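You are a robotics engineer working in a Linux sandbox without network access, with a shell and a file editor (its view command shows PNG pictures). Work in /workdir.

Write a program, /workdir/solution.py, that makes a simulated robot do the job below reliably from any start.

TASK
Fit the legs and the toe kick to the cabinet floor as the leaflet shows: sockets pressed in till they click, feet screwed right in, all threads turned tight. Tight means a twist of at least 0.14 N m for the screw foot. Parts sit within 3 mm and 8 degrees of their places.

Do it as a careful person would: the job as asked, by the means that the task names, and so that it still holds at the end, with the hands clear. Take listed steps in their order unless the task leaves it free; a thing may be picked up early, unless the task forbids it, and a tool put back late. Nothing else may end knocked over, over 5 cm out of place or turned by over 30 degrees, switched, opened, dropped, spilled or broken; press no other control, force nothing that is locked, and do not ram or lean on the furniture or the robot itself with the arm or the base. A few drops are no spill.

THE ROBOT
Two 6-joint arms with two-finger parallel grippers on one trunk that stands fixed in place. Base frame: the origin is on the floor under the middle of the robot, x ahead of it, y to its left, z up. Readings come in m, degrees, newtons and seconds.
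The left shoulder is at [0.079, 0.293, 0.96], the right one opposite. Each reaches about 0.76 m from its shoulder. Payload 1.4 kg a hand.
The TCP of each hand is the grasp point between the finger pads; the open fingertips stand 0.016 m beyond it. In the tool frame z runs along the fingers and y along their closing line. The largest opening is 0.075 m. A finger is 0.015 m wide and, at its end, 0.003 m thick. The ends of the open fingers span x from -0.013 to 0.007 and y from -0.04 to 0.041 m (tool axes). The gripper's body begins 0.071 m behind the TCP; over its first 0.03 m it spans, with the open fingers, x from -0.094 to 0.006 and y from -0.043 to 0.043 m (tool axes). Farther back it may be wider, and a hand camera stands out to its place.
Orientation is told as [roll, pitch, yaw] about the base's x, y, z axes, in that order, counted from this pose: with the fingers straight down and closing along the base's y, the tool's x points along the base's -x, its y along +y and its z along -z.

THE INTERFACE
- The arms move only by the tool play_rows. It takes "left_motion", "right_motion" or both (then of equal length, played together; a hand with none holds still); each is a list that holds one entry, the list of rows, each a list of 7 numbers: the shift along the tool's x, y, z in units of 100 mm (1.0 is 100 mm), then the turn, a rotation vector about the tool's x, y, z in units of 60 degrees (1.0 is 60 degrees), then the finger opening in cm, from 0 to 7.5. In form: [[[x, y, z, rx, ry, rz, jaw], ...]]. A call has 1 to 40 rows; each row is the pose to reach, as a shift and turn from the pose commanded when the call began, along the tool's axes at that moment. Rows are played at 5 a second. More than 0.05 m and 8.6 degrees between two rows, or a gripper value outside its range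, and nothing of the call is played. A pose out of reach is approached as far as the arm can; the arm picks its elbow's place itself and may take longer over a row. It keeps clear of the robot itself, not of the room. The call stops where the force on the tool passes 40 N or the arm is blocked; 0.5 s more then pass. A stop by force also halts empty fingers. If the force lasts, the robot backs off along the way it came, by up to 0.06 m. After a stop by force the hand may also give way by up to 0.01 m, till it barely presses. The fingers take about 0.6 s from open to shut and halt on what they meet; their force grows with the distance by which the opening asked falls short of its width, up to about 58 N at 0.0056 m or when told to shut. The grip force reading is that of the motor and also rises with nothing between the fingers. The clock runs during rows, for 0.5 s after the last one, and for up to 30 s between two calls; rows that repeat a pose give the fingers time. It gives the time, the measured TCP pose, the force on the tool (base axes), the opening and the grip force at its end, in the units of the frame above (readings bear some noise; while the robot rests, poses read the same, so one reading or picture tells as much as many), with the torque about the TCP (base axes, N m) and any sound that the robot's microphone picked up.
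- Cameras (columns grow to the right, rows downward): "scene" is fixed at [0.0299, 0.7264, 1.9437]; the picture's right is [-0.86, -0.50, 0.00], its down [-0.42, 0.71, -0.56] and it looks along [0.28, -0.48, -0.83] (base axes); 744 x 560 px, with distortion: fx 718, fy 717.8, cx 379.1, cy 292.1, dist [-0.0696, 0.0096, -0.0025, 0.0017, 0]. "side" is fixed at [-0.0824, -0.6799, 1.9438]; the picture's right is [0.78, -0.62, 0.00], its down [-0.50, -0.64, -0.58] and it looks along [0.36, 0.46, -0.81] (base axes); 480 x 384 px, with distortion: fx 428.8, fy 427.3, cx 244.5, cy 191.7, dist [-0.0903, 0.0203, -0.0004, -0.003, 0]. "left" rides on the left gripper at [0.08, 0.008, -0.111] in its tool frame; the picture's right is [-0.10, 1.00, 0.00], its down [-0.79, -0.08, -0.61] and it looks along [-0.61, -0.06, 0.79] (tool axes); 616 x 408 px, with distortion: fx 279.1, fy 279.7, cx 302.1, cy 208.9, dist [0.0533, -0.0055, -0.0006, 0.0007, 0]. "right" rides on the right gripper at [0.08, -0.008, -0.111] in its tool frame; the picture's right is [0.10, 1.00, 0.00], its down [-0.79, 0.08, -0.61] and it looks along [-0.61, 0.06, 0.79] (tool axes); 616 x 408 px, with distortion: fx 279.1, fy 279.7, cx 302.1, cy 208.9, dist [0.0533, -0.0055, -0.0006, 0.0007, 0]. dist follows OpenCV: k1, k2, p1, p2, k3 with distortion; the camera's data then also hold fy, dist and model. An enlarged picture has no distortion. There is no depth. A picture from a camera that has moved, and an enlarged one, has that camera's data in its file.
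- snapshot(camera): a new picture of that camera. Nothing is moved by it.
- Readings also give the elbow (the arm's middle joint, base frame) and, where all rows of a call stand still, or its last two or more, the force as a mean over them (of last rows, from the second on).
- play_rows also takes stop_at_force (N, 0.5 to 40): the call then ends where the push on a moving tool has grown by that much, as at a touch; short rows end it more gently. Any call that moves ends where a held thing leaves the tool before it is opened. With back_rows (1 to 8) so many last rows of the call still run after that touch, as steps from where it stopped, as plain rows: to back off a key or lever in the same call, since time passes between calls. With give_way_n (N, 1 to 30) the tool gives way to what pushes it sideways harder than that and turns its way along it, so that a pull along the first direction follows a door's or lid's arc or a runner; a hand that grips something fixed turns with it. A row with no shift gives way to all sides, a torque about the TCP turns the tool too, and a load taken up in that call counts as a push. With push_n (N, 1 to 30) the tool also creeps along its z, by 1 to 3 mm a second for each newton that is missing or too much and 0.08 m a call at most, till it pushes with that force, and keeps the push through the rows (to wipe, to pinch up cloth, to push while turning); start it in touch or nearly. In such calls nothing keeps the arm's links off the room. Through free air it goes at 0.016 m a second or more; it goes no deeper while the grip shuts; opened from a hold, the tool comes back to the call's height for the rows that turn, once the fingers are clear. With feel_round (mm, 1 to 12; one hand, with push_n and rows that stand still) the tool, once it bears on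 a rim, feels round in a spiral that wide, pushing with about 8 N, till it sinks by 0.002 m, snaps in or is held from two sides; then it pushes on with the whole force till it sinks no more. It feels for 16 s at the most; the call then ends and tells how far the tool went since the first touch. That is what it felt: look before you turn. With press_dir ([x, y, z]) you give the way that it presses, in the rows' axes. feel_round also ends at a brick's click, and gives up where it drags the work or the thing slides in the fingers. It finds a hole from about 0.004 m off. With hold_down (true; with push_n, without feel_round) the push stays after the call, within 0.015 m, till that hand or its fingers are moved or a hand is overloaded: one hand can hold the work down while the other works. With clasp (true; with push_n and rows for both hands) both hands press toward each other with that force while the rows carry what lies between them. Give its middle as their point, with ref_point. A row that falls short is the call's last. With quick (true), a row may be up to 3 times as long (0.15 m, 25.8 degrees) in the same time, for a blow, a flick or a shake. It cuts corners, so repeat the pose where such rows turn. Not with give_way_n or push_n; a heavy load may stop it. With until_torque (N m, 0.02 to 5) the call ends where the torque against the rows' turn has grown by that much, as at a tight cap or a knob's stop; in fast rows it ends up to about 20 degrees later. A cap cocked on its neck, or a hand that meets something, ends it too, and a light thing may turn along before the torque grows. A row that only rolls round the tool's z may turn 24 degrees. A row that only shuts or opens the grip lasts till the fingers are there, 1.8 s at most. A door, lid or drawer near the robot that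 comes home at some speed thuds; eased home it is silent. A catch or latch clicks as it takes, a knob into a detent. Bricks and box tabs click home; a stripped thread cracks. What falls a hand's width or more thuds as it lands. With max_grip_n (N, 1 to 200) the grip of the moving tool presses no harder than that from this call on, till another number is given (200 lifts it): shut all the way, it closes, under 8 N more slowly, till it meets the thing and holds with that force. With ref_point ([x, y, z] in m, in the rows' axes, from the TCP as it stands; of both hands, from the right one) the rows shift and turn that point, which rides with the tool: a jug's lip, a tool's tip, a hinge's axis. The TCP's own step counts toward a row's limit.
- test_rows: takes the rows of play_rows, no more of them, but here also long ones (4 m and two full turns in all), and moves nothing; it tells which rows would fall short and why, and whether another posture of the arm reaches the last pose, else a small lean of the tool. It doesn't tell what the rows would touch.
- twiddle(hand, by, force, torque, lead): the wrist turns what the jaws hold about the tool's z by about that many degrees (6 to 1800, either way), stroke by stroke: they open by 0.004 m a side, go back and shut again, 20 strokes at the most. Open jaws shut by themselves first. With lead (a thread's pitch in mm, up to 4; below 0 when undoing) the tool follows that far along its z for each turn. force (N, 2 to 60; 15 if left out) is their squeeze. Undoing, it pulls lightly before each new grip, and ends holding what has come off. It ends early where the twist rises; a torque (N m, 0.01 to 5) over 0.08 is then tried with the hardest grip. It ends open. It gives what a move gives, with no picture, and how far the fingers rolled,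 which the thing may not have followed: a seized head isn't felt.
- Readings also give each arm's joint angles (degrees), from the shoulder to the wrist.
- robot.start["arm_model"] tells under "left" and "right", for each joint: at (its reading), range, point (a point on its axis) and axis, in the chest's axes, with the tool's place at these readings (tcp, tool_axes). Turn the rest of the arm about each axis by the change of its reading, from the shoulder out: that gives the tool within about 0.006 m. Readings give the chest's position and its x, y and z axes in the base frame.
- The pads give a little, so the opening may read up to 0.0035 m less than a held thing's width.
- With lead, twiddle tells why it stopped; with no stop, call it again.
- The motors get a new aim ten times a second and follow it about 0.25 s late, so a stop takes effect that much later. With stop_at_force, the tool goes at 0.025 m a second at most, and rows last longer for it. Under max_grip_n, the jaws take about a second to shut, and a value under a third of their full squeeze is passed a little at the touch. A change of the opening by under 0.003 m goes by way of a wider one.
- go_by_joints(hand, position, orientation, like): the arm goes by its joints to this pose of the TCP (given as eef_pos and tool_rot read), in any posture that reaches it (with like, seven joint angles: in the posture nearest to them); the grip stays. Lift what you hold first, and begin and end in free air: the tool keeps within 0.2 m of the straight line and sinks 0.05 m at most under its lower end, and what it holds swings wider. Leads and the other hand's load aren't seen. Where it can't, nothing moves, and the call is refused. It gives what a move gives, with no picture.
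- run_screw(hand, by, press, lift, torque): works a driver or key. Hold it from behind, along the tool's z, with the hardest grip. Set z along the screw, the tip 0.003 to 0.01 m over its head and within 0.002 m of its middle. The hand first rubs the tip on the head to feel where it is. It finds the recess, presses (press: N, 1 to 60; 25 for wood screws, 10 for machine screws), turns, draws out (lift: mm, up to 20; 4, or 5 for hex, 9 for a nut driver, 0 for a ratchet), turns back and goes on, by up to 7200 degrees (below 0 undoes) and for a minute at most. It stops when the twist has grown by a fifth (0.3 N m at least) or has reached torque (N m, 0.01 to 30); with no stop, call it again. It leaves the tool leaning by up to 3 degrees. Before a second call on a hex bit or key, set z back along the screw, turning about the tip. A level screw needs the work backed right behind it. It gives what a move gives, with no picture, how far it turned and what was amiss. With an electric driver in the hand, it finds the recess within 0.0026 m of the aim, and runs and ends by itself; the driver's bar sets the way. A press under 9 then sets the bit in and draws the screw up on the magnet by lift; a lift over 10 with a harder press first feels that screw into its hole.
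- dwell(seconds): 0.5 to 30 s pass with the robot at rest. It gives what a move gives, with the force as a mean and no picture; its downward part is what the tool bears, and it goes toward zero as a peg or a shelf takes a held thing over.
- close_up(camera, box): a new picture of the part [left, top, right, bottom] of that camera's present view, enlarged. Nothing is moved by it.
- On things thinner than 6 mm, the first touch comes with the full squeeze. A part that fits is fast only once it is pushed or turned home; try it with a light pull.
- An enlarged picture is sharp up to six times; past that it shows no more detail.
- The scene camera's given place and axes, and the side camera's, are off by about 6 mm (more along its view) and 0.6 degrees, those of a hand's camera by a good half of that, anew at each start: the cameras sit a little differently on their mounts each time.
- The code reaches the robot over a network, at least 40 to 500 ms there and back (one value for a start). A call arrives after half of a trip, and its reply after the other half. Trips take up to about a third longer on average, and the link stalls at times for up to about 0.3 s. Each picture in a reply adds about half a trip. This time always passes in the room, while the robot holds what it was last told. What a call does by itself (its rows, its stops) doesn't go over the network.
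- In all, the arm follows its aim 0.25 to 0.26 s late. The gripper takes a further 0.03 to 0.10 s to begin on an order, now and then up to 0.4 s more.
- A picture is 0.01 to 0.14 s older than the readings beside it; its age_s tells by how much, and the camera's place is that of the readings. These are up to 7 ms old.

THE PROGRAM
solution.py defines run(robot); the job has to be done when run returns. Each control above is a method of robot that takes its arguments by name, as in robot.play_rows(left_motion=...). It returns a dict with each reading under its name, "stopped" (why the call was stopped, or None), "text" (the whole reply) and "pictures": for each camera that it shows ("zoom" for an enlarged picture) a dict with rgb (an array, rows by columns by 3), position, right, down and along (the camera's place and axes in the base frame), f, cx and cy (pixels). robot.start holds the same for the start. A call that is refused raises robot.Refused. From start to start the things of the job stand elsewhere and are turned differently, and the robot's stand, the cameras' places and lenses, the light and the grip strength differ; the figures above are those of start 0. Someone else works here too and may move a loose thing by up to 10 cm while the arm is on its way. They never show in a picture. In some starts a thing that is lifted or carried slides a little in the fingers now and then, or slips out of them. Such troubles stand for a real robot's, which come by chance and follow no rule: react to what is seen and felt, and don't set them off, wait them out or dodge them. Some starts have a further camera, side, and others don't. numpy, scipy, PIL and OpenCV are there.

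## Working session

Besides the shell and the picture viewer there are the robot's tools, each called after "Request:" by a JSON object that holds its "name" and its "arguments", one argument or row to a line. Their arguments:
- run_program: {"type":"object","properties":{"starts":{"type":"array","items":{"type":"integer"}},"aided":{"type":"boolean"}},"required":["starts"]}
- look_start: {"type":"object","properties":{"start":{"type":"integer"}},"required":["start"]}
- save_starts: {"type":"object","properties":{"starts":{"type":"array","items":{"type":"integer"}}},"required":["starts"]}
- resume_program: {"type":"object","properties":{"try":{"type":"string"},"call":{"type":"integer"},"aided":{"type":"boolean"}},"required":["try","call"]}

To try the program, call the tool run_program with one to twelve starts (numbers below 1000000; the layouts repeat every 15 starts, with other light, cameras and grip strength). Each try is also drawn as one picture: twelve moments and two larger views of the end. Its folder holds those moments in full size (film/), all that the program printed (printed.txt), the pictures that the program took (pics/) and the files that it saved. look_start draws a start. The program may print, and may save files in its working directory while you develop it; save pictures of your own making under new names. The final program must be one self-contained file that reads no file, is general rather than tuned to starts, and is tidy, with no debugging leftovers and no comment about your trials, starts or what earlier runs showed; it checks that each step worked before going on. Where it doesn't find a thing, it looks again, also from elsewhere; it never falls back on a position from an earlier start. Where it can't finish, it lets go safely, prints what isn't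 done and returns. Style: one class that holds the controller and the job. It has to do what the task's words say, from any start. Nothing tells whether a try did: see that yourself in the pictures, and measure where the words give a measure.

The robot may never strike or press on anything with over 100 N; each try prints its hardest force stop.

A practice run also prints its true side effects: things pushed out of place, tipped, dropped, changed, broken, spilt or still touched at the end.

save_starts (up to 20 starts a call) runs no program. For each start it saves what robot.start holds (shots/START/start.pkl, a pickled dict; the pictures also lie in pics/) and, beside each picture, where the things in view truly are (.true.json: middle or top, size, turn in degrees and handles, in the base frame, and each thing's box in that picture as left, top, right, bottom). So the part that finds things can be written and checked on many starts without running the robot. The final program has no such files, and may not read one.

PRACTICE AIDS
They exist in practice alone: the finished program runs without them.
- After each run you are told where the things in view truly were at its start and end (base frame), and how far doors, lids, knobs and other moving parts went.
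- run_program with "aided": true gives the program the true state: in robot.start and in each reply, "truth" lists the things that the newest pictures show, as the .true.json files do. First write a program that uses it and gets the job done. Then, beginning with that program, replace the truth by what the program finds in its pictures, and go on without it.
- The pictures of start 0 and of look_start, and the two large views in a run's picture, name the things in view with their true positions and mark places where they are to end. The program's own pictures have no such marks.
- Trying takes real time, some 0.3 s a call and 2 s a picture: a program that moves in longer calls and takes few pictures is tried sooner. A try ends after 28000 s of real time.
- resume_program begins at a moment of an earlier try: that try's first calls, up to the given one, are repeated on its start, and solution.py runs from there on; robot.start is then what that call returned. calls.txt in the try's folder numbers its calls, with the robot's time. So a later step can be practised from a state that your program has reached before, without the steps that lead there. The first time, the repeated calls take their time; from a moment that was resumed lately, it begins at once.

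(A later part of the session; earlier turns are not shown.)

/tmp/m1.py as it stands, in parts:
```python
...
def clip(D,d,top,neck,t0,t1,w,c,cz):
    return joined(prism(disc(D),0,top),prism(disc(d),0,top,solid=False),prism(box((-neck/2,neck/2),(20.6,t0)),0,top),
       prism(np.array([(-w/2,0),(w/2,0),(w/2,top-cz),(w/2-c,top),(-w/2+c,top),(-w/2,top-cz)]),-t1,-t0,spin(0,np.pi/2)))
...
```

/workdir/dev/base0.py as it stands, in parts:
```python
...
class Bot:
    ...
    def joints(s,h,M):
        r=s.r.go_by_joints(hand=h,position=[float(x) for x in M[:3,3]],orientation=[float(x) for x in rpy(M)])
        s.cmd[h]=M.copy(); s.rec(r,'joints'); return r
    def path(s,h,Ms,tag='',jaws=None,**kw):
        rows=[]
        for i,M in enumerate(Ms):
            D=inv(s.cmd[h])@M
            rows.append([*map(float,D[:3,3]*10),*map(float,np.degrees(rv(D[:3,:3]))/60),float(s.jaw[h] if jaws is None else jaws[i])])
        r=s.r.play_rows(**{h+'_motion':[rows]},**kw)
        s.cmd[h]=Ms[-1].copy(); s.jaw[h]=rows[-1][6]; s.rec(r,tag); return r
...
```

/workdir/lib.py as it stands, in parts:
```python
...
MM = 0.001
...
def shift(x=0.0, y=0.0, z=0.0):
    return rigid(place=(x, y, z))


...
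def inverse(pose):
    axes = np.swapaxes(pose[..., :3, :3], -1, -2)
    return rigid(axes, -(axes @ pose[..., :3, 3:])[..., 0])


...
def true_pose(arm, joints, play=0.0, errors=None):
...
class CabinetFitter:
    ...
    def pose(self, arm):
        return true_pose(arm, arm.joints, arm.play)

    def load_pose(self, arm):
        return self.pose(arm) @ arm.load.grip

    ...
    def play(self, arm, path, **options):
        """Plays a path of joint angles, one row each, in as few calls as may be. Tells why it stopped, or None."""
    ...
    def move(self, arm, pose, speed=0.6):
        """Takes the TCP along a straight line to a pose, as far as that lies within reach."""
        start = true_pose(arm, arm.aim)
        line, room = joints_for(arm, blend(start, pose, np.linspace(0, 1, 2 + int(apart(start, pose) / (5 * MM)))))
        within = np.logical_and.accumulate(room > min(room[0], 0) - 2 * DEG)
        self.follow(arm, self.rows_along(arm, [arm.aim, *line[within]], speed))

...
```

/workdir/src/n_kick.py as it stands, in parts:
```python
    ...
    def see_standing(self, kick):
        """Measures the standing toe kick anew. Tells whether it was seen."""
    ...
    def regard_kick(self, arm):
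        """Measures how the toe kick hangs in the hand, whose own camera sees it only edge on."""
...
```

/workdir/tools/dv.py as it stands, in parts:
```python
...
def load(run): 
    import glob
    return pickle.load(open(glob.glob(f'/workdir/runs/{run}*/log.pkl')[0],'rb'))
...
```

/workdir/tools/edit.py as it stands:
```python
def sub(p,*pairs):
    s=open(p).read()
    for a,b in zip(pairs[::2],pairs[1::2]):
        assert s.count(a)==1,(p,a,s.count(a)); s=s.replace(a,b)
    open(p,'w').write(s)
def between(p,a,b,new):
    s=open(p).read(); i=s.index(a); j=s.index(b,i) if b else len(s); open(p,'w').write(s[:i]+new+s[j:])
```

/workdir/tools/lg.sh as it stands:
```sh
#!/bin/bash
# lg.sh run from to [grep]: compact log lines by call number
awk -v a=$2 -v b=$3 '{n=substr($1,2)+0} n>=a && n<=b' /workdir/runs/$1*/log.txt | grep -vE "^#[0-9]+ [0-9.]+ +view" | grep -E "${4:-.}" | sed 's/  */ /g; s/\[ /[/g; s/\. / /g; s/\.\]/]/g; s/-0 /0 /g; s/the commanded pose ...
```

```bash
cd /workdir; cat src/j_control.py src/l_handle.py
```

```text
class CabinetFitter:
    """The controller of both arms, and the job. A step that goes wrong raises RuntimeError."""

    def __init__(self, robot):
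        self.robot = robot
        self.reading = robot.start
        self.clicked = False
        self.lenses = {name: make_view(picture) for name, picture in robot.start["pictures"].items()}
        self.stands = {name: shift(z=-BENCH_HEIGHT) @ lens.pose for name, lens in self.lenses.items() if name not in HANDS}
        self.arms = [self.make_arm(hand) for hand in HANDS]
        self.fixtures = {"bench": (BENCH, np.eye(4))}
        self.loose = []
        self.fitted = {}  # by the kind's name and the leg
        self.tight = set()
        self.kick_hung, self.hangings, self.drags = False, 0, 0
        self.doubts = []  # places where a close look didn't find what a survey had
        self.floor_seen = None
        self.framed = self.ready = self.surveyed = False
        self.setbacks = 0
        self.random = np.random.default_rng(0)

    # ------------------------------------------------------------------------------------------ controller

    def make_arm(self, hand):
        """aim is where the joints should be, trail how far they stay behind an order, sent the last order."""
        links = arm_links(self.reading["arm_model"][hand], np.array(self.reading["chest position"]))
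        read = self.read_pose(hand)
        joints = backward(links, read)[0]
        return SimpleNamespace(
            name=hand, links=links, stand=shift(z=-BENCH_HEIGHT), errors=np.zeros_like(ERROR_SPREAD), sightings=[],
            mount=inverse(read) @ self.lenses[hand].pose, joints=joints, aim=joints, sent=joints, trail=np.zeros(6),
            play=np.zeros(6), gap=OPEN, load=None, park=joints)

    def read_pose(self, hand):
        axes = Rotation.from_euler("xyz", self.reading[f"{hand}_tool_rot"], degrees=True).as_matrix()
        return rigid(axes @ FINGERS_DOWN, self.reading[f"{hand}_eef_pos"])

    def note_joints(self, arm, joints):
        arm.play = np.clip(arm.play + (joints - arm.joints) / (0.15 * DEG), -1, 1)
        arm.joints = joints

    def call(self, control, **arguments):
        """Calls a control that moves; tells why it stopped or fell short, or None."""
        self.reading = getattr(self.robot, control)(**arguments)
        self.clicked |= "snap" in str(self.reading.get("heard"))
        for arm in self.arms:
            self.note_joints(arm, backward(arm.links, self.read_pose(arm.name))[0])
        return self.reading["stopped"] or next((key for key in self.reading if "out of reach" in key), None)

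    def pose(self, arm):
        return true_pose(arm, arm.joints, arm.play)

    def load_pose(self, arm):
        return self.pose(arm) @ arm.load.grip

    def slab(self):
        arm = max(self.arms, key=lambda one: len(one.sightings))
        return SLAB, true_stand(arm, arm.errors) @ rigid(place=-hand_offset(arm.errors))

    def width(self, arm):
        return self.reading[f"{arm.name}_finger_gap"]

    def row_lengths(self, arm, path):
        """The steps of a path of joint angles as shares of what one row may take."""
        poses = forward(arm.links, path)
        steps = to_twist(inverse(poses[:-1]) @ poses[1:])
        return np.max([np.linalg.norm(steps[:, :3], axis=1) / (45 * MM), np.linalg.norm(steps[:, 3:], axis=1) / (7.8 * DEG),
                       np.abs(np.diff(path, axis=0)).max(1) / (12 * DEG)], 0)

    def play(self, arm, path, **options):
        """Plays a path of joint angles, one row each, in as few calls as may be. Tells why it stopped, or None."""
        corners = np.vstack([arm.sent, np.clip(path + arm.trail, *(arm.links.limits + (0.3 * DEG, -0.3 * DEG)).T)])
        parts = np.ceil(self.row_lengths(arm, corners) / (2.9 if options.get("quick") else 1.04) + 1e-6).astype(int)
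        orders = np.vstack([np.linspace(a, b, count + 1)[1:] for a, b, count in zip(corners, corners[1:], parts)])
        for part in np.split(orders, range(40, len(orders), 40)):
            twists = to_twist(inverse(forward(arm.links, arm.sent)) @ forward(arm.links, part))
            rows = np.c_[twists[:, :3] * 10, twists[:, 3:] / (60 * DEG), np.full(len(part), arm.gap * 100)]
            start = arm.sent
            for joints in part:
                moved = np.abs(joints - start) > 1.5 * DEG
                arm.play, start = np.where(moved, np.sign(joints - start), arm.play), np.where(moved, joints, start)
            arm.joints = np.where(start == arm.sent, arm.joints, start - arm.play * DEG)
            stopped = self.call("play_rows", **{f"{arm.name}_motion": [rows.round(6).tolist()]}, **options)
            arm.aim, arm.sent = part[-1] - arm.trail, part[-1]
            if stopped:
                arm.aim, arm.sent, arm.trail = arm.joints, arm.joints, np.zeros(6)
                return stopped
        return None

    def follow(self, arm, path, **options):
        """Plays a path that nothing should stop, and comes to rest."""
        stopped = self.play(arm, np.vstack([path, path[-1]]), **options)
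        if stopped:
            raise RuntimeError(f"the {arm.name} arm was stopped: {stopped}")

    def rows_along(self, arm, corners, speed=1.0):
        """Joint angles, a row apart, along straight lines in joint space through the corners."""
        fine = through(corners, DEG)
        cost = np.r_[0, np.cumsum(self.row_lengths(arm, fine) / speed + 1e-9)]
        pace = np.ones(int(np.ceil(cost[-1])) + (cost[-1] > 1))
        pace[[0, -1]] = 0.5
        marks = np.cumsum(pace) / pace.sum() * cost[-1]
        return np.stack([np.interp(marks, cost, column) for column in fine.T], 1)

    def move(self, arm, pose, speed=0.6):
        """Takes the TCP along a straight line to a pose, as far as that lies within reach."""
        start = true_pose(arm, arm.aim)
        line, room = joints_for(arm, blend(start, pose, np.linspace(0, 1, 2 + int(apart(start, pose) / (5 * MM)))))
        within = np.logical_and.accumulate(room > min(room[0], 0) - 2 * DEG)
        self.follow(arm, self.rows_along(arm, [arm.aim, *line[within]], speed))

    def travel(self, arm, joints, blind=False):
        """Takes an arm round everything to some joint angles; blind, also round things that aren't known yet."""
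        for other in self.arms:
            if other is not arm and not np.array_equal(joints, arm.park):
                self.park(other, blind)
        balls = hand_balls(arm, self.width(arm) if arm.load else max(self.width(arm), arm.gap))
        balls = np.vstack([balls, load_balls(arm.load)]) if arm.load else balls
        bodies = self.bodies() + [(BENCH, shift(z=0.1))] * blind + [self.slab()] * bool(arm.load)
        route = find_route(arm, arm.aim, joints, balls, bodies)
        if route is None:
            raise RuntimeError(f"there is no clear way for the {arm.name} arm")
        arm.trail = self.leaning(arm, UP * (KICK_WEIGHT if arm.load and arm.load.kind.large else 0), self.pose(arm)[:3, 3])
        self.follow(arm, np.vstack([self.rows_along(arm, stretch, 0.8 if arm.load else 1.0) for stretch in route]))

    def choose_parks(self, middle):
        """Picks for each arm a posture beside the robot in which it hides little of the bench from the fixed cameras."""
        points = lattice((-200, 300), (-500, 500), (30, 30), 50)[:, :3]
        weights = np.where((np.abs(points[:, :2]) < 0.21).all(1), 4, 1) / len(points)
        for arm in self.arms:
            parks = [np.array([np.sign(arm.links.base[1]) * swivel, -12, 112, 70, 0, 0]) * DEG for swivel in (62, 85, 110, 135)]
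            costs = [sum(weights @ hidden(points + middle, camera[:3, 3], shape.solids, pose) for camera in self.stands.values())
                     for shape, pose in (robot_shape(arm, joints) for joints in parks)]
            arm.park = parks[np.argmin(costs + 0.03 * np.arange(4) + self.random.uniform(0, 0.1 * self.setbacks, 4))]

    def parked(self, arm):
        return np.abs(arm.aim - arm.park).max() < 3 * DEG

    def park(self, arm, blind=False):
        if not self.parked(arm):
            self.travel(arm, arm.park, blind)

    def renew_order(self, arm):
        """Orders the present aim outright: rows count from the last order, which a stop leaves uncertain."""
        pose = forward(arm.links, arm.aim)
        angles = Rotation.from_matrix(pose[:3, :3] @ FINGERS_DOWN).as_euler("xyz", degrees=True)
        self.call("go_by_joints", hand=arm.name, position=pose[:3, 3].tolist(), orientation=angles.tolist(),
                  like=list(self.reading[f"{arm.name}_joint angles"]))
        arm.sent, arm.trail = arm.aim, np.zeros(6)

    def trim(self, arm, share=1.0):
        """Takes up how far the joints stand from their aim in free air, for the next orders."""
        arm.trail = arm.trail + share * (arm.aim - arm.joints)

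    def settle(self, arm, within, tries=2):
        """Works off the joints' friction until the TCP stands where it is aimed. Tells how far off it stays."""
        for _ in range(tries):
            if apart(self.pose(arm), true_pose(arm, arm.aim)) > within:
                self.trim(arm, 0.8)
                self.play(arm, arm.aim[None])
        return apart(self.pose(arm), true_pose(arm, arm.aim))

    def leaning(self, arm, force, point, torque=(0.0, 0.0, 0.0)):
        """How far the joints' aim has to lie ahead of them so that the hand bears on a point with this force."""
        lever = point - self.pose(arm)[:3, 3]
        load = np.r_[force @ arm.stand[:3, :3], (torque + np.cross(lever, force)) @ arm.stand[:3, :3]]
        return load @ jacobian(arm.links, arm.joints) / STIFFNESS

    def set_gap(self, arm, gap, **options):
        arm.gap = min(gap, OPEN)
        self.play(arm, (arm.sent - arm.trail)[None], **options)

    # --------------------------------------------------------------------------------------------- cameras

    def camera_pose(self, name):
        if name in self.stands:
            return self.stands[name]
        arm = self.arms[HANDS.index(name)]
        return self.pose(arm) @ arm.mount @ from_twist(arm.errors[MOUNT])

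    def photo(self, name, points=None, margin=0.15):
        """A picture with the best known pose of its camera; enlarged about the points where some are given."""
        lens = self.lenses[name]
        if points is None:
            picture = self.robot.snapshot(camera=name)["pictures"][name]
        else:
            pixels = np.clip(project(lens, points, self.camera_pose(name)), 0, lens.size - 1)
            share = np.clip(((pixels.max(0) - pixels.min(0)) / lens.size).max() * (1 + 2 * margin), 1 / 6, 1)
            half = lens.size * share / 2
            middle = np.clip((pixels.max(0) + pixels.min(0)) / 2, half, lens.size - half)
            window = [int(round(value)) for value in (*(middle - half), *(middle + half))]
            picture = self.robot.close_up(camera=name, box=window)["pictures"]["zoom"]
        view = make_view(picture)
        view.name = name
        if name in HANDS:
            arm = self.arms[HANDS.index(name)]
            self.note_joints(arm, backward(arm.links, view.pose @ inverse(arm.mount))[0])
        view.pose, view.screens = self.camera_pose(name), self.camera_screens(name)
        return view

    def camera_screens(self, name):
        """What stands in a camera's way, other than the things of the job."""
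        screens = [self.fixtures["leaflet"]] if "leaflet" in self.fixtures else []
        for arm in self.arms:
            screens += [robot_shape(arm, arm.joints, arm.name != name), *gripper_screens(self.pose(arm), self.width(arm))]
        return screens

    def spot_floor(self, views):
        """The pose of the floor by the pattern of its holes in some views of one fixed camera, or None."""
        spots = np.vstack([on_plane(view.pose, rays(view, dark_spots(view, view.focal[0] * 9 * MM)), FLOOR_TOP) for view in views])
        return match_pattern(spots[np.hypot(spots[:, 0], spots[:, 1]) < 0.9])

    def sight_floor(self, name, guess):
        """Measures a fixed camera's pose by the holes of a floor that lies about at a guess; None if too few show."""
        view = self.photo(name, carry(guess, HOLES), 0.3)
        floor = self.spot_floor([view])
        floor = floor if floor is not None and apart(floor, guess) < 60 * MM else guess
        width = view.focal[0] * 8 * MM / apart(view.pose, floor)
        fit = pose_from_holes(view, dark_spots(view, width), inverse(floor) @ view.pose, np.r_[[12 * MM] * 3, [1 * DEG] * 3], 2 * width)
        return SimpleNamespace(floor=floor, **vars(fit)) if fit and fit.count >= 6 else None

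    def find_floor(self):
        """Finds the cabinet floor by its holes in the fixed cameras, and refers all cameras and arms to it."""
        tiles = [carry(shift(0.25, y), TILE) for y in (-0.3, 0.0, 0.3)]
        for areas, name in itertools.product(([None], tiles), self.stands):
            guess = self.spot_floor([self.photo(name, area, 0) for area in areas])
            fits = {other: self.sight_floor(other, guess) for other in self.stands if guess is not None}
            fits = {other: fit for other, fit in fits.items() if fit}
            if any(fit.count > len(HOLES) / 2 + 2 for fit in fits.values()):
                floors = [fit.floor for fit in fits.values()]
                self.stands, self.framed = {other: fit.pose for other, fit in fits.items()}, True
                for arm in self.arms:
                    arm.stand = inverse(blend(floors[0], floors[-1], 0.5)) @ arm.stand
                return
        raise RuntimeError("the cabinet floor wasn't found")

    def learn(self, arm, fit):
        """Adds a measured pose of the hand's camera to what is known of the arm's errors."""
        slack = np.diag(np.r_[[0.35 * MM] * 3, [0.07 * DEG] * 3] ** 2)
        weight = np.linalg.cholesky(np.linalg.inv(fit.covariance + slack)).T
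        arm.sightings.append((arm.joints, arm.play, inverse(fit.pose), weight))
        joints, play, seen, weights = (np.array(column) for column in zip(*arm.sightings))

        def misses(scaled):
            errors = scaled * ERROR_SPREAD
            cameras = true_pose(arm, joints, play, errors) @ arm.mount @ from_twist(errors[MOUNT])
            return np.r_[(weights @ to_twist(seen @ cameras)[..., None]).ravel(), scaled]

        arm.errors = least_squares(misses, arm.errors / ERROR_SPREAD, loss="soft_l1", f_scale=2.0, max_nfev=12).x * ERROR_SPREAD

    def sight_holes(self, arm):
        """Measures the pose of a hand's camera by the floor's holes, if it sees enough of them."""
        view = self.photo(arm.name)
        spots = dark_spots(view, view.focal[0] * 8 * MM / max(view.pose[2, 3] - FLOOR_TOP, 0.1))
        fit = None
        if len(arm.sightings) > 2:
            fit = pose_from_holes(view, spots, view.pose, np.r_[[5 * MM] * 3, [1 * DEG] * 3], view.focal[0] * 1.5 * DEG)
        if (fit is None or fit.count < 8) and len(spots) >= 8:
            fit = search_holes(view, spots, self.pose(arm))
        if fit and fit.count >= 6:
            self.learn(arm, fit)

    def calibrate(self, arm):
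        """Learns an arm's errors from looks at the floor in different postures; more of them where some fail."""
        base, arm.sightings, arm.errors = carry(arm.stand, [arm.links.base])[0], [], np.zeros_like(ERROR_SPREAD)
        for number, (turn, pitch, back, height) in enumerate(CALIBRATION):
            if number >= 7 and len(arm.sightings) >= 6:
                break
            yaw = np.arctan2(-base[1], -base[0]) + turn * DEG
            place = np.array([-back * np.cos(yaw), -back * np.sin(yaw), height])
            steps = np.arange(-0.15, 0.25, 0.01)
            poses = tool_pose(place + np.outer(steps, np.r_[unit(base[:2] - place[:2]), 0]), yaw, pitch * DEG)
            costs = pose_costs(arm, poses, OPEN, [(LEAFLET_ROOM, shift(x=-20 * MM) @ self.fixtures["leaflet"][1])], 0)
            if np.isfinite(costs).any():
                try:
                    self.travel(arm, joints_for(arm, poses[(costs + 25 * np.abs(steps)).argmin()])[0], blind=True)
                except RuntimeError:
                    self.renew_order(arm)
                self.sight_holes(arm)

    # -------------------------------------------------------------------------------------- taking and leaving

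    def prospects(self, kind, tilted, fitting, without, reserved):
        """Where a part in the hand may go, with the cost from there on; and the cost onward from each grasp.

        It goes to an open leg if it is for fitting now, or to a free spot from which it is taken anew.
        """
        bodies, alike = self.bodies(*without), like_turns(kind)
        goals = np.array([level(*LEGS[leg], kind.seat) for leg in self.open_legs(kind.name)])
        goal_costs = 6.0 * (goals[:, 0, 3] < 0)
        direct = np.min([folded(kind, grasp_table(self.arms, kind, goal, bodies, kind.entry - kind.seat + HOVER)) + cost
                         for goal, cost in zip(goals, goal_costs)], 0) + blindness(grasps(kind.name)[0][0])
        reserved = [*reserved, *((leg, 85 * MM) for leg in LEGS), *(((KICK_READY[0, 3], y), 60 * MM) for y in (-0.04, 0.04))]
        rests, tables, risks = [], [], []
        for number, spot in enumerate(staging_spots(self.bodies(), self.grounds(), reserved)):
            for tilt in kind.tilts[:2 if tilted and number < 7 else 1]:
                for yaw in YAWS[::2] if tilt else YAWS[:1]:
                    rest = level(*spot, yaw) @ resting(kind, tilt)
                    if distances(carry(shift(z=12 * MM) @ rest, kind.shape.corners), bodies).min() > 10 * MM:
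                        table = grasp_table(self.arms, kind, rest, bodies)
                        for turn in range(1 if tilt and kind.name == "socket" else direct.shape[1]):
                            rests.append(rest @ spin(2, YAWS[turn]))
                            tables.append(folded(kind, np.roll(table, -turn, 1)))
                            risks.append(6.0 * (kind.name == "tube" and not tilt))
        if not rests:
            raise RuntimeError("there is no free spot on the bench")
        held, rest_costs = staging_costs(direct, np.array(tables), np.array(risks))
        if not fitting:
            goal_costs, rest_costs = goal_costs + np.inf, np.minimum(rest_costs, 10 * STAGING)
            held = (np.array(tables) + rest_costs[:, None, None, None, None]).min(0)
        goals, rests = ((np.array(poses)[:, None] @ alike).reshape(-1, 4, 4) for poses in (goals, rests))
        return SimpleNamespace(held=np.tile(held, (1, len(alike), 1, 1)), goals=goals, rests=rests,
                               goal_costs=np.repeat(goal_costs, len(alike)), rest_costs=np.repeat(rest_costs, len(alike)))

    def rise_for(self, thing):
        """How far a thing has to be lifted to be free."""
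        on_leg = np.linalg.norm(LEGS - thing.pose[:2, 3], axis=1).min() < 10 * MM
        return max(RISE, (thing.kind.entry + HOVER - thing.pose[2, 3]) * on_leg)

    def best_grasp(self, thing, prospects, without=(), near=None):
        """The best way to take a part; where an arm is given as near, one that differs little from how that stands."""
        kind, bodies = thing.kind, self.bodies(thing, *without)
        poses = grasps(kind.name)[0]
        table = grasp_table(self.arms, kind, thing.pose, bodies, self.rise_for(thing)) + prospects.held
        table += self.random.uniform(0, min(self.setbacks, 4), table.shape[:3] + (1,))
        for number, arm in enumerate(self.arms):
            if arm is near:
                table[number] += 1.5 * (3 - np.einsum("ij,...ij", self.pose(arm)[:3, :3], (thing.pose @ poses)[..., :3, :3])) * 4
            elif near or self.parked(arm):
                table[number] += 5 if near else 1
        best = np.unravel_index(table.argmin(), table.shape)
        return SimpleNamespace(cost=table[best], arm=self.arms[best[0]], pose=poses[best[1:]], thing=thing, prospects=prospects)

    def plan(self, parts, fitting, without=(), reserved=()):
        """The best grasp of any of these parts of one kind, or None."""
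        tilted = any(lean(part.pose) > 30 * DEG for part in parts)
        prospects = self.prospects(parts[0].kind, tilted, fitting, [*without, *parts[:len(parts) == 1]], reserved)
        best = min((self.best_grasp(part, prospects, without) for part in parts), key=lambda grasp: grasp.cost)
        return best if np.isfinite(best.cost) else None

    def look_closely(self, arm, thing):
        """Measures a resting thing anew with the camera of the hand that is over it."""
        corners = carry(thing.pose, thing.kind.shape.corners)
        view = self.photo(arm.name, corners, 0.3)
        fit = self.refit([view], thing, 4 * MM)
        if not fit or fit.score < LIKELY:
            fit = best_of((fit, self.refit([self.photo(arm.name, corners, 1.0)], thing, 10 * MM)))
        if not fit or fit.score < FOUND:
            self.doubts.append(middle_of(thing))
            self.forget(thing)
            raise RuntimeError(f"the {thing.kind.name} isn't where it was seen")
        thing.pose = square_up(view, fit.pose, self.screens(thing)) if thing.kind.name == "tube" else fit.pose

    def go_over(self, grasp):
        grasp.arm.gap = min(grasp.thing.kind.width + SPARE, OPEN)
        self.travel(grasp.arm, joints_for(grasp.arm, shift(z=self.rise_for(grasp.thing)) @ grasp.thing.pose @ grasp.pose)[0])

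    def fetch(self, grasp):
        """Goes to a part, looks at it, and takes it with the grasp that then seems best. Gives the arm, or None
        if the part turns out to lie so that no grasp serves."""
        thing = grasp.thing
        for _ in range(3):
            self.go_over(grasp)
            arm = grasp.arm
            self.look_closely(arm, thing)
            grasp = self.best_grasp(thing, grasp.prospects, near=arm)
            if np.isinf(grasp.cost):
                return None
            if grasp.arm is arm and np.linalg.norm(to_twist(inverse(self.pose(arm)) @ thing.pose @ grasp.pose)[3:]) < 25 * DEG:
                break
        self.go_over(grasp)
        self.close_on(grasp.arm, thing, thing.pose @ grasp.pose)
        self.move(grasp.arm, shift(z=self.rise_for(thing)) @ thing.pose @ grasp.pose, 0.4)
        self.regard_load(grasp.arm)
        return grasp.arm

    def draw_nearer(self, nip):
        """Draws a part that no grasp reaches towards the arm, by the fingertips."""
        arm, part, how = nip.arm, nip.part, nips(nip.part.kind.name)
        arm.gap, place = how.gap, middle_of(part)
        self.travel(arm, joints_for(arm, shift(z=NIP_RISE) @ nip.hand @ how.back)[0])
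        self.look_closely(arm, part)
        hand = rigid(place=middle_of(part) - place) @ nip.hand
        for pose in (shift(z=0.0 if how.gap else 12 * MM) @ hand @ how.back, hand):
            self.trim(arm, 0.7)
            self.move(arm, pose, 0.15)
        self.settle(arm, 1 * MM)
        self.forget(part)
        self.surveyed = False
        self.set_gap(arm, 0, max_grip_n=10)
        for share in (0.1, 0.3, 0.6, 1):
            end = rigid(place=share * nip.way + how.lift * UP) @ hand
            self.move(arm, end, 0.15)
            self.trim(arm, 0.6)
        self.set_gap(arm, how.gap)
        end = end @ how.back if how.gap else rigid(place=14 * MM * UP - 22 * MM * unit(nip.way)) @ end
        self.move(arm, end, 0.15)
        self.move(arm, shift(z=RISE) @ end, 0.3)

    def close_on(self, arm, thing, hand):
        """Brings the open hand down to a pose at a thing, and grips the thing; a little higher if the first grip is amiss."""
        gap = arm.gap
        self.trim(arm)
        self.move(arm, shift(z=0.7 * RISE) @ hand)
        self.trim(arm, 0.7)
        for higher in (0, 3 * MM):
            self.move(arm, shift(z=higher) @ hand, 0.35)
            if self.settle(arm, 1.5 * MM) > (12 if thing.kind.large else 7) * MM:
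                raise RuntimeError(f"the hand didn't get down to the {thing.kind.name}")
            self.set_gap(arm, 0, max_grip_n=200)
            self.forget(thing)
            if -4.5 * MM < self.width(arm) - thing.kind.width < 2.5 * MM:
                grip = inverse(self.pose(arm)) @ thing.pose
                arm.load = SimpleNamespace(kind=thing.kind, grip=grip, width=self.width(arm), origin=thing.pose)
                return
            self.set_gap(arm, gap)
        raise RuntimeError(f"the fingers didn't close on the {thing.kind.name}")

    def holds(self, arm):
        return arm.load is not None and abs(self.width(arm) - arm.load.width) < 6 * MM

    def regard_load(self, arm, also=np.zeros((0, 3))):
        """Measures how a part sits in the hand, in a picture that also shows some points. Gives that picture."""
        load = arm.load
        if not self.holds(arm):
            raise RuntimeError(f"the {load.kind.name} has left the hand")
        view = self.photo(arm.name, np.vstack([carry(self.load_pose(arm), load.kind.shape.corners), also]))
        best = None
        for scale in (1, 3):
            fit = fit_shape([view], load.kind.shape, self.load_pose(arm), held_spread(load, scale), self.screens(), 3 * scale)
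            best = fit if fit and (not best or fit.score > best.score) else best
            if best and best.score > SURE:
                break
        if best and best.score < FOUND:
            raise RuntimeError(f"the {load.kind.name} isn't seen in the hand")
        if best:
            pose = square_up(view, best.pose, self.screens()) if load.kind.name == "tube" else best.pose
            load.grip = inverse(self.pose(arm)) @ pose
        return view

    def load_joints(self, arm, pose):
        """Joint angles that bring the load to a pose."""
        return joints_for(arm, pose @ inverse(arm.load.grip))[0]

    def bear(self, arm, pose, force):
        """Aims the load at a pose and bears down on it with a force."""
        order = self.load_joints(arm, pose) + self.leaning(arm, -UP * force, pose[:3, 3])
        stopped = self.play(arm, np.array([(arm.aim + order) / 2, order, order]))
        if not self.holds(arm):
            raise RuntimeError(f"the {arm.load.kind.name} has left the hand")
        return stopped

    def release(self, arm, rise):
        """Eases off, opens the fingers and rises."""
        self.play(arm, arm.joints[None])
        hand, arm.load = true_pose(arm, arm.aim), None
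        self.set_gap(arm, self.width(arm) + SPARE + 2 * MM)
        self.move(arm, shift(z=rise) @ hand, 0.5)

    def best_place(self, arm, poses, costs, rise):
        """The cost and the pose of the best of some places for the load."""
        usable = np.isfinite(costs)
        costs = costs[usable] + pose_costs(arm, poses[usable] @ inverse(arm.load.grip), arm.load.width + SPARE, self.bodies(), rise, 25 * DEG)
        return (costs.min(), poses[usable][costs.argmin()]) if len(costs) else (np.inf, None)

    def set_down(self, arm, prospects):
        """Sets the load down on the best free spot, or else where it came from."""
        cost, rest = self.best_place(arm, prospects.rests, np.minimum(prospects.rest_costs, 10 * STAGING), RISE)
        rest, kind = rest if np.isfinite(cost) else arm.load.origin, arm.load.kind
        self.travel(arm, self.load_joints(arm, shift(z=RISE) @ rest))
        self.regard_load(arm)
        self.trim(arm)
        self.move(arm, shift(z=8 * MM) @ rest @ inverse(arm.load.grip), 0.4)
        self.trim(arm, 0.7)
        self.move(arm, shift(z=-1 * MM) @ rest @ inverse(arm.load.grip), 0.06)
        self.bear(arm, shift(z=-3 * MM) @ rest, 2)
        thing = SimpleNamespace(kind=kind, pose=shift(*(self.load_pose(arm) - rest)[:2, 3]) @ rest)
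        self.loose.append(thing)
        self.release(arm, RISE)
        self.look_closely(arm, thing)
```

```bash
cd /workdir; W=170 tools/lg.sh 025_start950002 690 1000 'STEP|follow_floor|see_kick|see_clip|RESULT' | head -70; cat src/k_survey.py
```

```text
#698 1178.9 RESULT tighten True
#700 1180.6 STEP the toe kick real 2687 cpu 167
#702 1184.4 fit126 follow_floor<hang_kick FLOOR v[118] moved [-0.5 -0.1 0.1 0 0 0 ] at [-0.5 -0.1 0.1 0 0 0 ] score 0.84 n 175
#704 1189.5 fit127 best_of<see_kick KICK v[119] moved [-0.1 0 -0.1 0.1 -0.3 0 ] at [164 -65.7 5.9 0.1 -0.3 -0.2] score 0.72 n 181
#704 1189.5 fit128 best_of<see_kick KICK v[119] moved [-0.1 0 -0.1 0.1 -0.3 0 ] at [164 -65.7 5.9 0.1 -0.3 -0.2] score 0.72 n 181
#710 1196.7 fit130 best_of<see_kick KICK v[121] moved [1.5 0 -1.9 0 -0.5 0.1] at [165.2 -67.2 41.7 -0.3 -0.7 -0.1] score 0.83 n 162
#710 1196.7 fit131 best_of<see_kick KICK v[121] moved [1.7 -0.4 -2.2 0 -0.5 0 ] at [165.4 -67.6 41.4 -0.3 -0.7 -0.1] score 0.83 n 162
#712 1203.7 fit132 best_of<see_kick KICK v[122] moved [0 -3.1 0.9 -0.5 0.1 -0.1] at [-130.5 0.3 58.9 0.3 -0.8 -0.3] score 0.86 n 134
#712 1203.7 fit133 best_of<see_kick KICK v[122] moved [0.2 -2.9 -0.1 0 0.1 0 ] at [-130.2 0.5 57.9 0.8 -0.8 -0.3] score 0.87 n 132
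#722 1219.2 fit134 best_of<see_kick KICK v[123] moved [-0.3 2.4 -0.1 0.1 -0.1 0 ] at [-135 2 17.9 0.1 -0.1 0 ] score 0.74 n 229
#722 1219.2 fit135 best_of<see_kick KICK v[123] moved [-0.3 2.5 -0.1 0.1 -0.1 0 ] at [-135 2.2 17.9 0.1 -0.1 0 ] score 0.74 n 226
#722 1219.2 STEP the toe kick real 2760 cpu 171
#723 1219.2 fit136 follow_floor<hang_kick FLOOR v[124] moved [-0.3 -0.1 0 0 0 0 ] at [-0.3 -0.1 0 0 0 0 ] score 0.78 n 167
#724 1219.2 fit137 best_of<see_kick KICK v[125] moved [0 0.2 -0.1 0.1 -0.1 0 ] at [-135 2.3 17.9 0.1 -0.1 0 ] score 0.72 n 225
#724 1219.2 fit138 best_of<see_kick KICK v[125] moved [0 0.2 -0.1 0.1 -0.1 0 ] at [-135 2.4 17.9 0.1 -0.1 0 ] score 0.71 n 225
#725 1219.2 fit139 see_clip<see_tabs CLIP v[126] moved [1.2 -0.2 0 0 0 -0.4] at [-75.6 120.3 46 0 0 -0.2] score 0.85 n 71
#726 1219.2 fit140 see_clip<see_tabs CLIP v[127] moved [-0.1 0.9 0 0 0 0.3] at [-75.2 -120 46 0 0 0.1] score 0.86 n 82
#728 1225.9 fit141 best_of<see_kick KICK v[128] moved [0.1 -1 0 0 0 0 ] at [-134.9 1.4 18 0 0 0 ] score 0.73 n 161
#728 1225.9 fit142 best_of<see_kick KICK v[128] moved [0.1 -1 0 0 0 0 ] at [-134.9 1.3 18 0 0 0 ] score 0.73 n 160
#734 1233.1 fit144 best_of<see_kick KICK v[130] moved [0.9 -1 0 -0.8 -0.1 0 ] at [-135 -1 58.4 -1.4 0 0 ] score 0.85 n 131
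#734 1233.1 fit145 best_of<see_kick KICK v[130] moved [0.8 -0.6 0.2 -0.8 -0.1 0 ] at [-135 -0.6 58.6 -1.4 0 0 ] score 0.84 n 131
#740 1243.9 RESULT slide_kick None
#742 1244.8 fit146 best_of<see_kick KICK v[131] moved [-0.2 -2 -1.3 -0.7 -0.1 0.1] at [-111 -1.9 17.2 -0.4 -0.4 0 ] score 0.74 n 130
#742 1244.8 fit147 best_of<see_kick KICK v[131] moved [1.5 -15.7 -1.3 -3.7 -1 -0.7] at [-109.3 -15.7 17.2 -3.3 -1.3 -0.8] score 0.80 n 129
#753 1259.8 fit148 best_of<see_kick KICK v[132] moved [-1.1 14.4 -0.1 -0.1 -0.1 0.6] at [-112.4 0.4 17.9 -0.1 -0.1 -0.2] score 0.74 n 215
#753 1259.8 fit149 best_of<see_kick KICK v[132] moved [-1.3 16.8 -0.1 0.1 -0.1 0.7] at [-112.7 2.9 17.9 0.1 -0.1 -0.2] score 0.76 n 228
#753 1259.8 STEP the toe kick real 2902 cpu 173
#754 1259.8 fit150 follow_floor<hang_kick FLOOR v[133] moved [-0.5 0 0.1 0 0 0 ] at [-0.5 0 0.1 0 0 0 ] score 0.86 n 168
#755 1259.8 fit151 best_of<see_kick KICK v[134] moved [0 0.2 -0.1 0.1 -0.1 0 ] at [-112.7 3 17.9 0.1 -0.1 -0.2] score 0.76 n 227
#755 1259.8 fit152 best_of<see_kick KICK v[134] moved [0 0.2 0 0.1 -0.1 0 ] at [-112.7 3 18 0.1 -0.1 -0.2] score 0.76 n 224
#756 1259.8 fit153 see_clip<see_tabs CLIP v[135] moved [1 0.7 0 0 0 -0.2] at [-74.6 121 46 0 0 -0.4] score 0.92 n 45
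#757 1259.8 fit154 see_clip<see_tabs CLIP v[136] moved [-0.1 0.9 0 0 0 -0.5] at [-75.4 -119.1 46 0 0 -0.5] score 0.89 n 49
#759 1266.5 fit155 best_of<see_kick KICK v[137] moved [0 -0.5 0 -0.1 0 0 ] at [-112.7 2.5 18 -0.1 0 -0.2] score 0.72 n 166
#759 1266.5 fit156 best_of<see_kick KICK v[137] moved [0 -0.6 0 -0.1 0 0 ] at [-112.7 2.5 18 -0.1 0 -0.2] score 0.73 n 166
#765 1273.7 fit158 best_of<see_kick KICK v[139] moved [1.3 0.3 0.3 -0.5 -0.3 -0.3] at [-112.4 0.9 59.4 -0.9 -0.3 -0.1] score 0.88 n 131
#765 1273.7 fit159 best_of<see_kick KICK v[139] moved [1.1 1.3 1.3 -0.5 -0.4 -0.3] at [-112.6 1.9 60.4 -1 -0.4 -0.1] score 0.88 n 131
#771 1284.8 RESULT slide_kick None
#773 1285.7 fit160 best_of<see_kick KICK v[140] moved [1.1 -5.5 1.5 -1.7 -0.6 0.2] at [-109.8 -5.5 19.9 -1.8 -1 -0.1] score 0.70 n 126
#773 1285.7 fit161 best_of<see_kick KICK v[140] moved [1.4 -14.4 -0.1 -3.4 -0.9 -0.5] at [-109.5 -14.4 18.3 -3.4 -1.2 -0.8] score 0.80 n 126
#784 1301.3 fit162 best_of<see_kick KICK v[141] moved [-1.4 13.2 -0.1 0 -0.1 0.7] at [-112.5 1.3 17.9 0 -0.1 -0.2] score 0.75 n 217
#784 1301.3 fit163 best_of<see_kick KICK v[141] moved [-1.6 15 -0.1 0.1 0 0.7] at [-112.8 3.1 17.9 0.1 0 -0.2] score 0.76 n 227
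#784 1301.3 STEP the toe kick real 3052 cpu 176
#785 1301.3 fit164 follow_floor<hang_kick FLOOR v[142] moved [-0.4 0 0.1 0 0 0 ] at [-0.4 0 0.1 0 0 0 ] score 0.86 n 168
#786 1301.3 fit165 best_of<see_kick KICK v[143] moved [0.1 0 -0.1 0.1 -0.1 0 ] at [-112.7 3.1 17.9 0.1 -0.1 -0.2] score 0.77 n 227
#786 1301.3 fit166 best_of<see_kick KICK v[143] moved [0 0 0 0.1 -0.1 0 ] at [-112.7 3.1 18 0.1 -0.1 -0.2] score 0.77 n 232
#787 1301.3 fit167 see_clip<see_tabs CLIP v[144] moved [0 0 0 0 0 -0.2] at [-74.6 121 46 0 0 -0.6] score 0.91 n 45
#788 1301.3 fit168 see_clip<see_tabs CLIP v[145] moved [-0.2 0 0 0 0 -0.4] at [-75.6 -119.1 46 0 0 -0.9] score 0.92 n 47
#790 1308.0 fit169 best_of<see_kick KICK v[146] moved [0 -0.4 0 -0.1 0 0 ] at [-112.8 2.7 18 -0.1 0 -0.2] score 0.73 n 166
#790 1308.0 fit170 best_of<see_kick KICK v[146] moved [-0.1 -0.4 0 -0.1 0 0 ] at [-112.8 2.7 18 -0.1 0 -0.2] score 0.73 n 166
#796 1315.2 fit172 best_of<see_kick KICK v[148] moved [0.9 0.3 0 -0.5 -0.2 -0.1] at [-112.5 0.8 58.9 -1 -0.1 -0.3] score 0.88 n 133
#796 1315.2 fit173 best_of<see_kick KICK v[148] moved [0.7 1.2 0.8 -0.5 -0.2 -0.1] at [-112.7 1.8 59.8 -1 -0.1 -0.2] score 0.88 n 131
#802 1326.4 RESULT slide_kick None
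#804 1327.3 fit174 best_of<see_kick KICK v[149] moved [-0.2 -1.7 -0.3 -0.3 0.1 0.2] at [-111.3 0.1 19.2 -0.3 -0.3 0.1] score 0.72 n 130
#804 1327.3 fit175 best_of<see_kick KICK v[149] moved [1.3 -13.8 0.7 -3 -0.7 -0.5] at [-109.8 -11.9 20.3 -3.1 -1.2 -0.6] score 0.77 n 129
#815 1343.3 fit176 best_of<see_kick KICK v[150] moved [-0.8 12 -0.1 0 -0.1 0.5] at [-112.6 1.7 17.9 0 -0.1 -0.2] score 0.77 n 232
#815 1343.3 fit177 best_of<see_kick KICK v[150] moved [-0.9 13.3 -0.1 0.1 -0.1 0.5] at [-112.8 3 17.9 0.1 -0.1 -0.2] score 0.79 n 227
#815 1343.3 STEP the toe kick real 3213 cpu 178
#816 1343.3 fit178 follow_floor<hang_kick FLOOR v[151] moved [-0.4 0.1 0.1 0 0 0 ] at [-0.4 0.1 0.1 0 0 0 ] score 0.86 n 168
#817 1343.3 fit179 best_of<see_kick KICK v[152] moved [0 0.1 0 0.1 -0.1 0 ] at [-112.7 3.1 18 0.1 -0.1 -0.2] score 0.81 n 228
#817 1343.3 fit180 best_of<see_kick KICK v[152] moved [0 0.1 0 0.1 -0.1 0 ] at [-112.7 3.1 18 0.1 -0.1 -0.2] score 0.80 n 224
#818 1343.3 fit181 see_clip<see_tabs CLIP v[153] moved [-0.1 0 0 0 0 0 ] at [-74.6 121.1 46 0 0 -0.6] score 0.92 n 45
#819 1343.3 fit182 see_clip<see_tabs CLIP v[154] moved [0.1 0 0 0 0 -0.3] at [-75.5 -119.1 46 0 0 -1.2] score 0.90 n 48
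#821 1349.9 fit183 best_of<see_kick KICK v[155] moved [0 -0.4 0 -0.1 0 0 ] at [-112.7 2.7 18 -0.1 0 -0.1] score 0.81 n 165
#821 1349.9 fit184 best_of<see_kick KICK v[155] moved [0 -0.4 0 -0.1 0 0 ] at [-112.7 2.6 18 -0.1 0 -0.2] score 0.81 n 165
#827 1357.1 fit186 best_of<see_kick KICK v[157] moved [1.1 0.2 -0.1 -0.5 -0.3 -0.1] at [-112.6 0.5 58 -0.9 0 0 ] score 0.89 n 131
#827 1357.1 fit187 best_of<see_kick KICK v[157] moved [1 0.9 0.5 -0.5 -0.3 -0.1] at [-112.8 1.2 58.6 -0.9 0 0 ] score 0.89 n 130
#833 1368.3 RESULT slide_kick None
#835 1369.2 fit188 best_of<see_kick KICK v[158] moved [-0.3 -0.7 -0.9 0 0.1 0.1] at [-111.2 -1.8 17.5 -0.5 0 0 ] score 0.77 n 130
#835 1369.2 fit189 best_of<see_kick KICK v[158] moved [0 -3.1 -2.3 -0.2 0.1 0 ] at [-111 -4.2 16.1 -0.7 0 -0.1] score 0.78 n 129
#844 1381.8 fit190 best_of<see_kick KICK v[159] moved [-1.1 3.4 -0.1 0.1 -0.1 0.1] at [-112.8 2.6 17.9 0.1 -0.1 0.1] score 0.79 n 225

    # ---------------------------------------------------------------------------------- what is on the bench

    def things(self, name):
        return [thing for thing in self.loose if thing.kind.name == name]

    def known(self):
        return [*self.loose, *self.fitted.values()]

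    def missing(self, name):
        return KINDS[name].count - sum(thing.kind.name == name for thing in self.known())

    def open_legs(self, name):
        return [leg for leg in (FRONT_LEGS if name == "clip" else range(len(LEGS))) if (name, leg) not in self.fitted]

    def screens(self, *without):
        return [(thing.kind.shape, thing.pose) for thing in self.known() if all(thing is not other for other in without)]

    def bodies(self, *without):
        return [*self.fixtures.values(), (FLOOR, np.eye(4)), *self.screens(*without)]

    def grounds(self):
        return [(FLOOR, np.eye(4)), *((HOLDER, holder.pose) for holder in self.things("holder"))]

    def forget(self, thing):
        """Takes a thing off the list of what is known; but a socket that has clicked stays in."""
        self.loose = [other for other in self.loose if other is not thing]
        self.fitted = {key: other for key, other in self.fitted.items() if other is not thing or key[0] == "socket"}

    def find_leaflet(self):
        views = [self.photo(name, carry(shift(0.3), TILE), 0) for name in self.stands]
        fit = search_views(views, KINDS["leaflet"], (0.2, 0.4, -0.2, 0.2))
        if not fit or fit.score < FOUND - 0.04 * self.setbacks:
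            raise RuntimeError("the leaflet wasn't found")
        self.fixtures["leaflet"] = (LEAFLET_ROOM, fit.pose)

    def follow_floor(self):
        """Measures where the floor lies now, and refers everything to that. Tells how far it has moved."""
        views = [self.photo(name, FLOOR.corners, 0.25) for name in self.stands]
        fit = fit_shape(views, FLOOR, np.eye(4), resting_spread(np.eye(4), 4 * MM, 0.1 * MM, 1 * DEG, 0, 0.02 * DEG), self.screens())
        if not fit or fit.score < SURE:
            fit = best_of((fit, search_views(views, KINDS["floor"], (-0.15, 0.15, -0.15, 0.15))))
        if not fit or fit.score < LIKELY:
            return 0.0
        floor = level(*fit.pose[:2, 3], 0, heading(fit.pose))
        self.floor_seen = floor if self.floor_seen is None else self.floor_seen
        moved = floor @ inverse(self.floor_seen)
        way = np.abs(carry(moved, HOLES) - HOLES).max()
        if way > 1 * MM:
            self.refer_to(moved)
        return way

    def on_floor(self, thing):
        return ground_height(thing.pose[None, :3, 3], self.grounds()[:1])[0] > 0

    def refer_to(self, floor):
        """Refers everything to a new pose of the floor."""
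        back = inverse(floor)
        self.stands = {name: back @ pose for name, pose in self.stands.items()}
        self.fixtures = {name: (shape, back @ pose) for name, (shape, pose) in self.fixtures.items()}
        for arm in self.arms:
            arm.stand = back @ arm.stand
        for thing in self.loose:
            thing.pose = thing.pose if self.on_floor(thing) else back @ thing.pose

    def refit(self, views, thing, sideways):
        """The fit of a resting thing near where it is thought to be, or None if too little of that place shows."""
        spread = resting_spread(thing.pose, sideways, 2 * MM, (1.5 if thing.kind.large else 5) * DEG,
                                20 * DEG * (thing.kind.name == "tube"))
        fit = fit_shape(views, thing.kind.shape, thing.pose, spread, [*self.grounds()[:1], *self.screens(thing)])
        return fit if fit and shows_enough(fit, thing.kind, 0.6) else None

    def rating(self, views, thing):
        """How well the cameras that should see a thing do show it; the better where two of them agree."""
        scores = {}
        for view in views:
            fit = self.refit([view], thing, 2.5 * MM)
            if fit:
                scores[view.name] = max(scores.get(view.name, 0), fit.score)
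        return np.mean(list(scores.values())) + 0.07 * (len(scores) - 1) if scores else 0.0

    def wanted(self, thing):
        """Whether a thing that seems to be seen is one that is missing."""
        middle = middle_of(thing)
        doubted = sum(np.linalg.norm(middle - place) < 15 * MM for place in self.doubts) > 1
        return self.missing(thing.kind.name) > 0 and not doubted and not overlaps(thing.kind, middle[None], self.known())[0]

    def accept(self, fits, score):
        for fit in sorted(fits, key=lambda one: -one.score):
            if fit.score > score and self.wanted(fit):
                self.loose.append(SimpleNamespace(kind=fit.kind, pose=fit.pose))

    def spot_things(self, views):
        """Looks in the views for what is missing: the large things first, then upright parts, then fallen ones.

        Gives the fits that remain in doubt.
        """
        fits = []
        for names, tilts, least, score in ((LARGE_THINGS, slice(1), FOUND, HINT), (LEG_PARTS, slice(1), HINT, SURE),
                                           (LEG_PARTS, slice(1, None), HINT, CERTAIN)):
            for view, name in itertools.product(views, names):
                if self.missing(name) and KINDS[name].tilts[tilts]:
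                    for fit in search_view(view, KINDS[name], KINDS[name].tilts[tilts], BENCH_AREA, self.grounds(),
                                           self.known(), 3 + 2 * self.missing(name)):
                        if fit.score > least and self.wanted(fit):
                            fit.score = self.rating(views, fit) if len(views) > 1 else fit.score
                            fits.append(fit)
                            self.accept([fit] * (name in LEG_PARTS), CERTAIN + 0.04)
            self.accept(fits, score)
        return sorted(filter(self.wanted, fits), key=lambda fit: -fit.score)

    def look_over(self, place):
        """A picture of a place on the bench from above, by the hand that gets there best; None if neither does."""
        choices = []
        for arm in self.arms:
            base = carry(arm.stand, [arm.links.base])[0]
            turn, pitch, height = np.array(list(itertools.product((0, -25, 25), range(-10, 46, 5), (0.19, 0.22, 0.25)))).T
            poses = tool_pose(height[:, None] * UP, np.arctan2(*(place - base[:2])[::-1]) + turn * DEG, pitch * DEG)
            cameras = poses @ arm.mount
            sights = cameras[:, :3, :3] @ (0, -0.3, 1)
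            poses[:, :2, 3] += place - (cameras[:, :3, 3] - sights * cameras[:, 2:3, 3] / sights[:, 2:])[:, :2]
            costs = pose_costs(arm, poses, OPEN, self.bodies() + [(BENCH, shift(z=0.1))], 0) + np.abs(pitch) / 10 - height * 15
            choices.append((costs.min(), arm, poses[costs.argmin()]))
        cost, arm, pose = min(choices, key=lambda choice: choice[0])
        if np.isinf(cost):
            return None
        self.travel(arm, joints_for(arm, pose)[0], blind=True)
        return self.photo(arm.name)

    def survey(self):
        """Finds every loose thing anew: in the fixed cameras, then with the hands' cameras what those don't show."""
        for arm in self.arms:
            self.park(arm, blind=True)
            self.renew_order(arm)
        self.follow_floor()
        views = [self.photo(name, carry(shift(y=y), TILE), 0) for y in (0.0, 0.34, -0.34) for name in self.stands]
        lost = [thing for thing in self.loose if self.rating(views, thing) < (FOUND if thing.kind.large else LIKELY)]
        for thing in lost:
            self.forget(thing)
        self.check_open_legs(views)
        hints, looks = self.spot_things(views), []
        for hint, place in [*((hint, middle_of(hint)[:2]) for hint in lost + hints), *((None, place) for place in LOOKOUTS)]:
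            needed = self.wanted(hint) if hint else any(map(self.missing, LARGE_THINGS + LEG_PARTS))
            if needed and all(np.linalg.norm(np.subtract(place, other)) > 60 * MM for other in looks):
                looks.append(place)
                close = list(filter(None, [self.look_over(np.array(place))]))
                self.check_open_legs(close)
                hints += self.spot_things(close)
        self.accept(hints, LIKELY)
        self.accept([hint for hint in hints if hint.kind.large], FOUND)
        for kick in self.things("toe kick"):
            self.see_standing(kick)
            self.fixtures.setdefault("stand", (STAND_SHAPE, level(*kick.pose[:2, 3], STAND_TOP, heading(kick.pose))))

    def check_open_legs(self, views):
        """Finds a tube, clip or foot that has come to rest on its leg although it wasn't seen home."""
        for name in [name for name in LEG_PARTS if self.open_legs(name)][:1]:
            kind = KINDS[name]
            for leg in self.open_legs(name) * (name != "socket"):
                yaws = YAWS if name == "clip" else YAWS[:1]
                spread = np.r_[np.array([1.5, 1.5, 3]) * MM, np.array([1, 1, 4]) * DEG]
                fits = [fit_shape(views, kind.shape, level(*LEGS[leg], kind.seat, yaw), spread, self.screens(), 1) for yaw in yaws]
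                fit = best_of(fits)
                if fit and fit.score > LIKELY and self.missing(name):
                    self.note_on_leg(SimpleNamespace(kind=kind, pose=fit.pose), leg, 2.5 * MM)

    def note_on_leg(self, part, leg, slack):
        """Counts a part that was seen on its leg as fitted if it is low enough and turned right, else as loose."""
        kind = part.kind
        turned = kind.name == "clip" and abs(heading(part.pose)) > CLIP_SLACK
        if turned or (part.pose[2, 3] > kind.seat + slack and kind.name != "foot"):
            self.loose.append(part)
        else:
            self.fitted[kind.name, leg] = part
            part.pose = level(*part.pose[:2, 3], kind.seat, heading(part.pose))
```

```bash
cd /workdir; export OMP_NUM_THREADS=1 OPENBLAS_NUM_THREADS=1; python3 - <<'E'
import sys; sys.path.insert(0,'tools')
from edit import sub
sub('src/n_kick.py', '''        self.play(arm, arm.joints[None])
        self.regard_kick(arm)
        goal = self.pose(arm)[1, 3] - self.load_pose(arm)[1, 3]
        for _ in range(6):
            miss = goal - self.pose(arm)[1, 3]
            if abs(miss) > 0.8 * MM:
                self.move(arm, shift(y=np.clip(miss, -2.5 * MM, 2.5 * MM)) @ true_pose(arm, arm.aim), 0.1)
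''', '''        self.play(arm, arm.joints[None])
        for _ in range(6):
            kick = SimpleNamespace(kind=arm.load.kind, pose=self.load_pose(arm))
            if self.see_standing(kick):
                arm.load.grip = inverse(self.pose(arm)) @ kick.pose
            if abs(kick.pose[1, 3]) < 0.8 * MM:
                return
            self.move(arm, shift(y=np.clip(-kick.pose[1, 3], -2.5 * MM, 2.5 * MM)) @ true_pose(arm, arm.aim), 0.1)
''')
E
grep -n TROUBLE runs/025_*/log.txt | cut -c1-260
```

```text
runs/025_start100003/log.txt:147:#111 208.1 TROUBLE in next_step RuntimeError("the socket isn't where it was seen") ['next_step:2459', 'next_step:2366', 'advance:1814', 'fetch:1684', 'look_closely:1670']
runs/025_start100003/log.txt:342:#241 426.7 TROUBLE in next_step RuntimeError("the hand didn't get down to the clip") ['next_step:2459', 'next_step:2366', 'advance:1814', 'fetch:1691', 'close_on:2475', 'close_on:1728']
runs/025_start100003/log.txt:824:#598 1089.4 TROUBLE in next_step RuntimeError('there is no clear way for the left arm') ['next_step:2459', 'next_step:2366', 'advance:1816', 'deliver:1863', 'take_aim:1875', 'travel:1266']
runs/025_start10004/log.txt:310:#219 378.0 TROUBLE in next_step RuntimeError("the clip isn't where it was seen") ['next_step:2459', 'next_step:2366', 'advance:1814', 'fetch:1684', 'look_closely:1670']
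runs/025_start124/log.txt:404:#291 455.6 TROUBLE in next_step RuntimeError("the hand didn't get down to the clip") ['next_step:2459', 'next_step:2366', 'advance:1814', 'fetch:1691', 'close_on:2475', 'close_on:1728']
runs/025_start999999/log.txt:240:#181 282.3 TROUBLE in next_step RuntimeError("the tube isn't where it was seen") ['next_step:2459', 'next_step:2366', 'advance:1814', 'fetch:1684', 'look_closely:1670']
```

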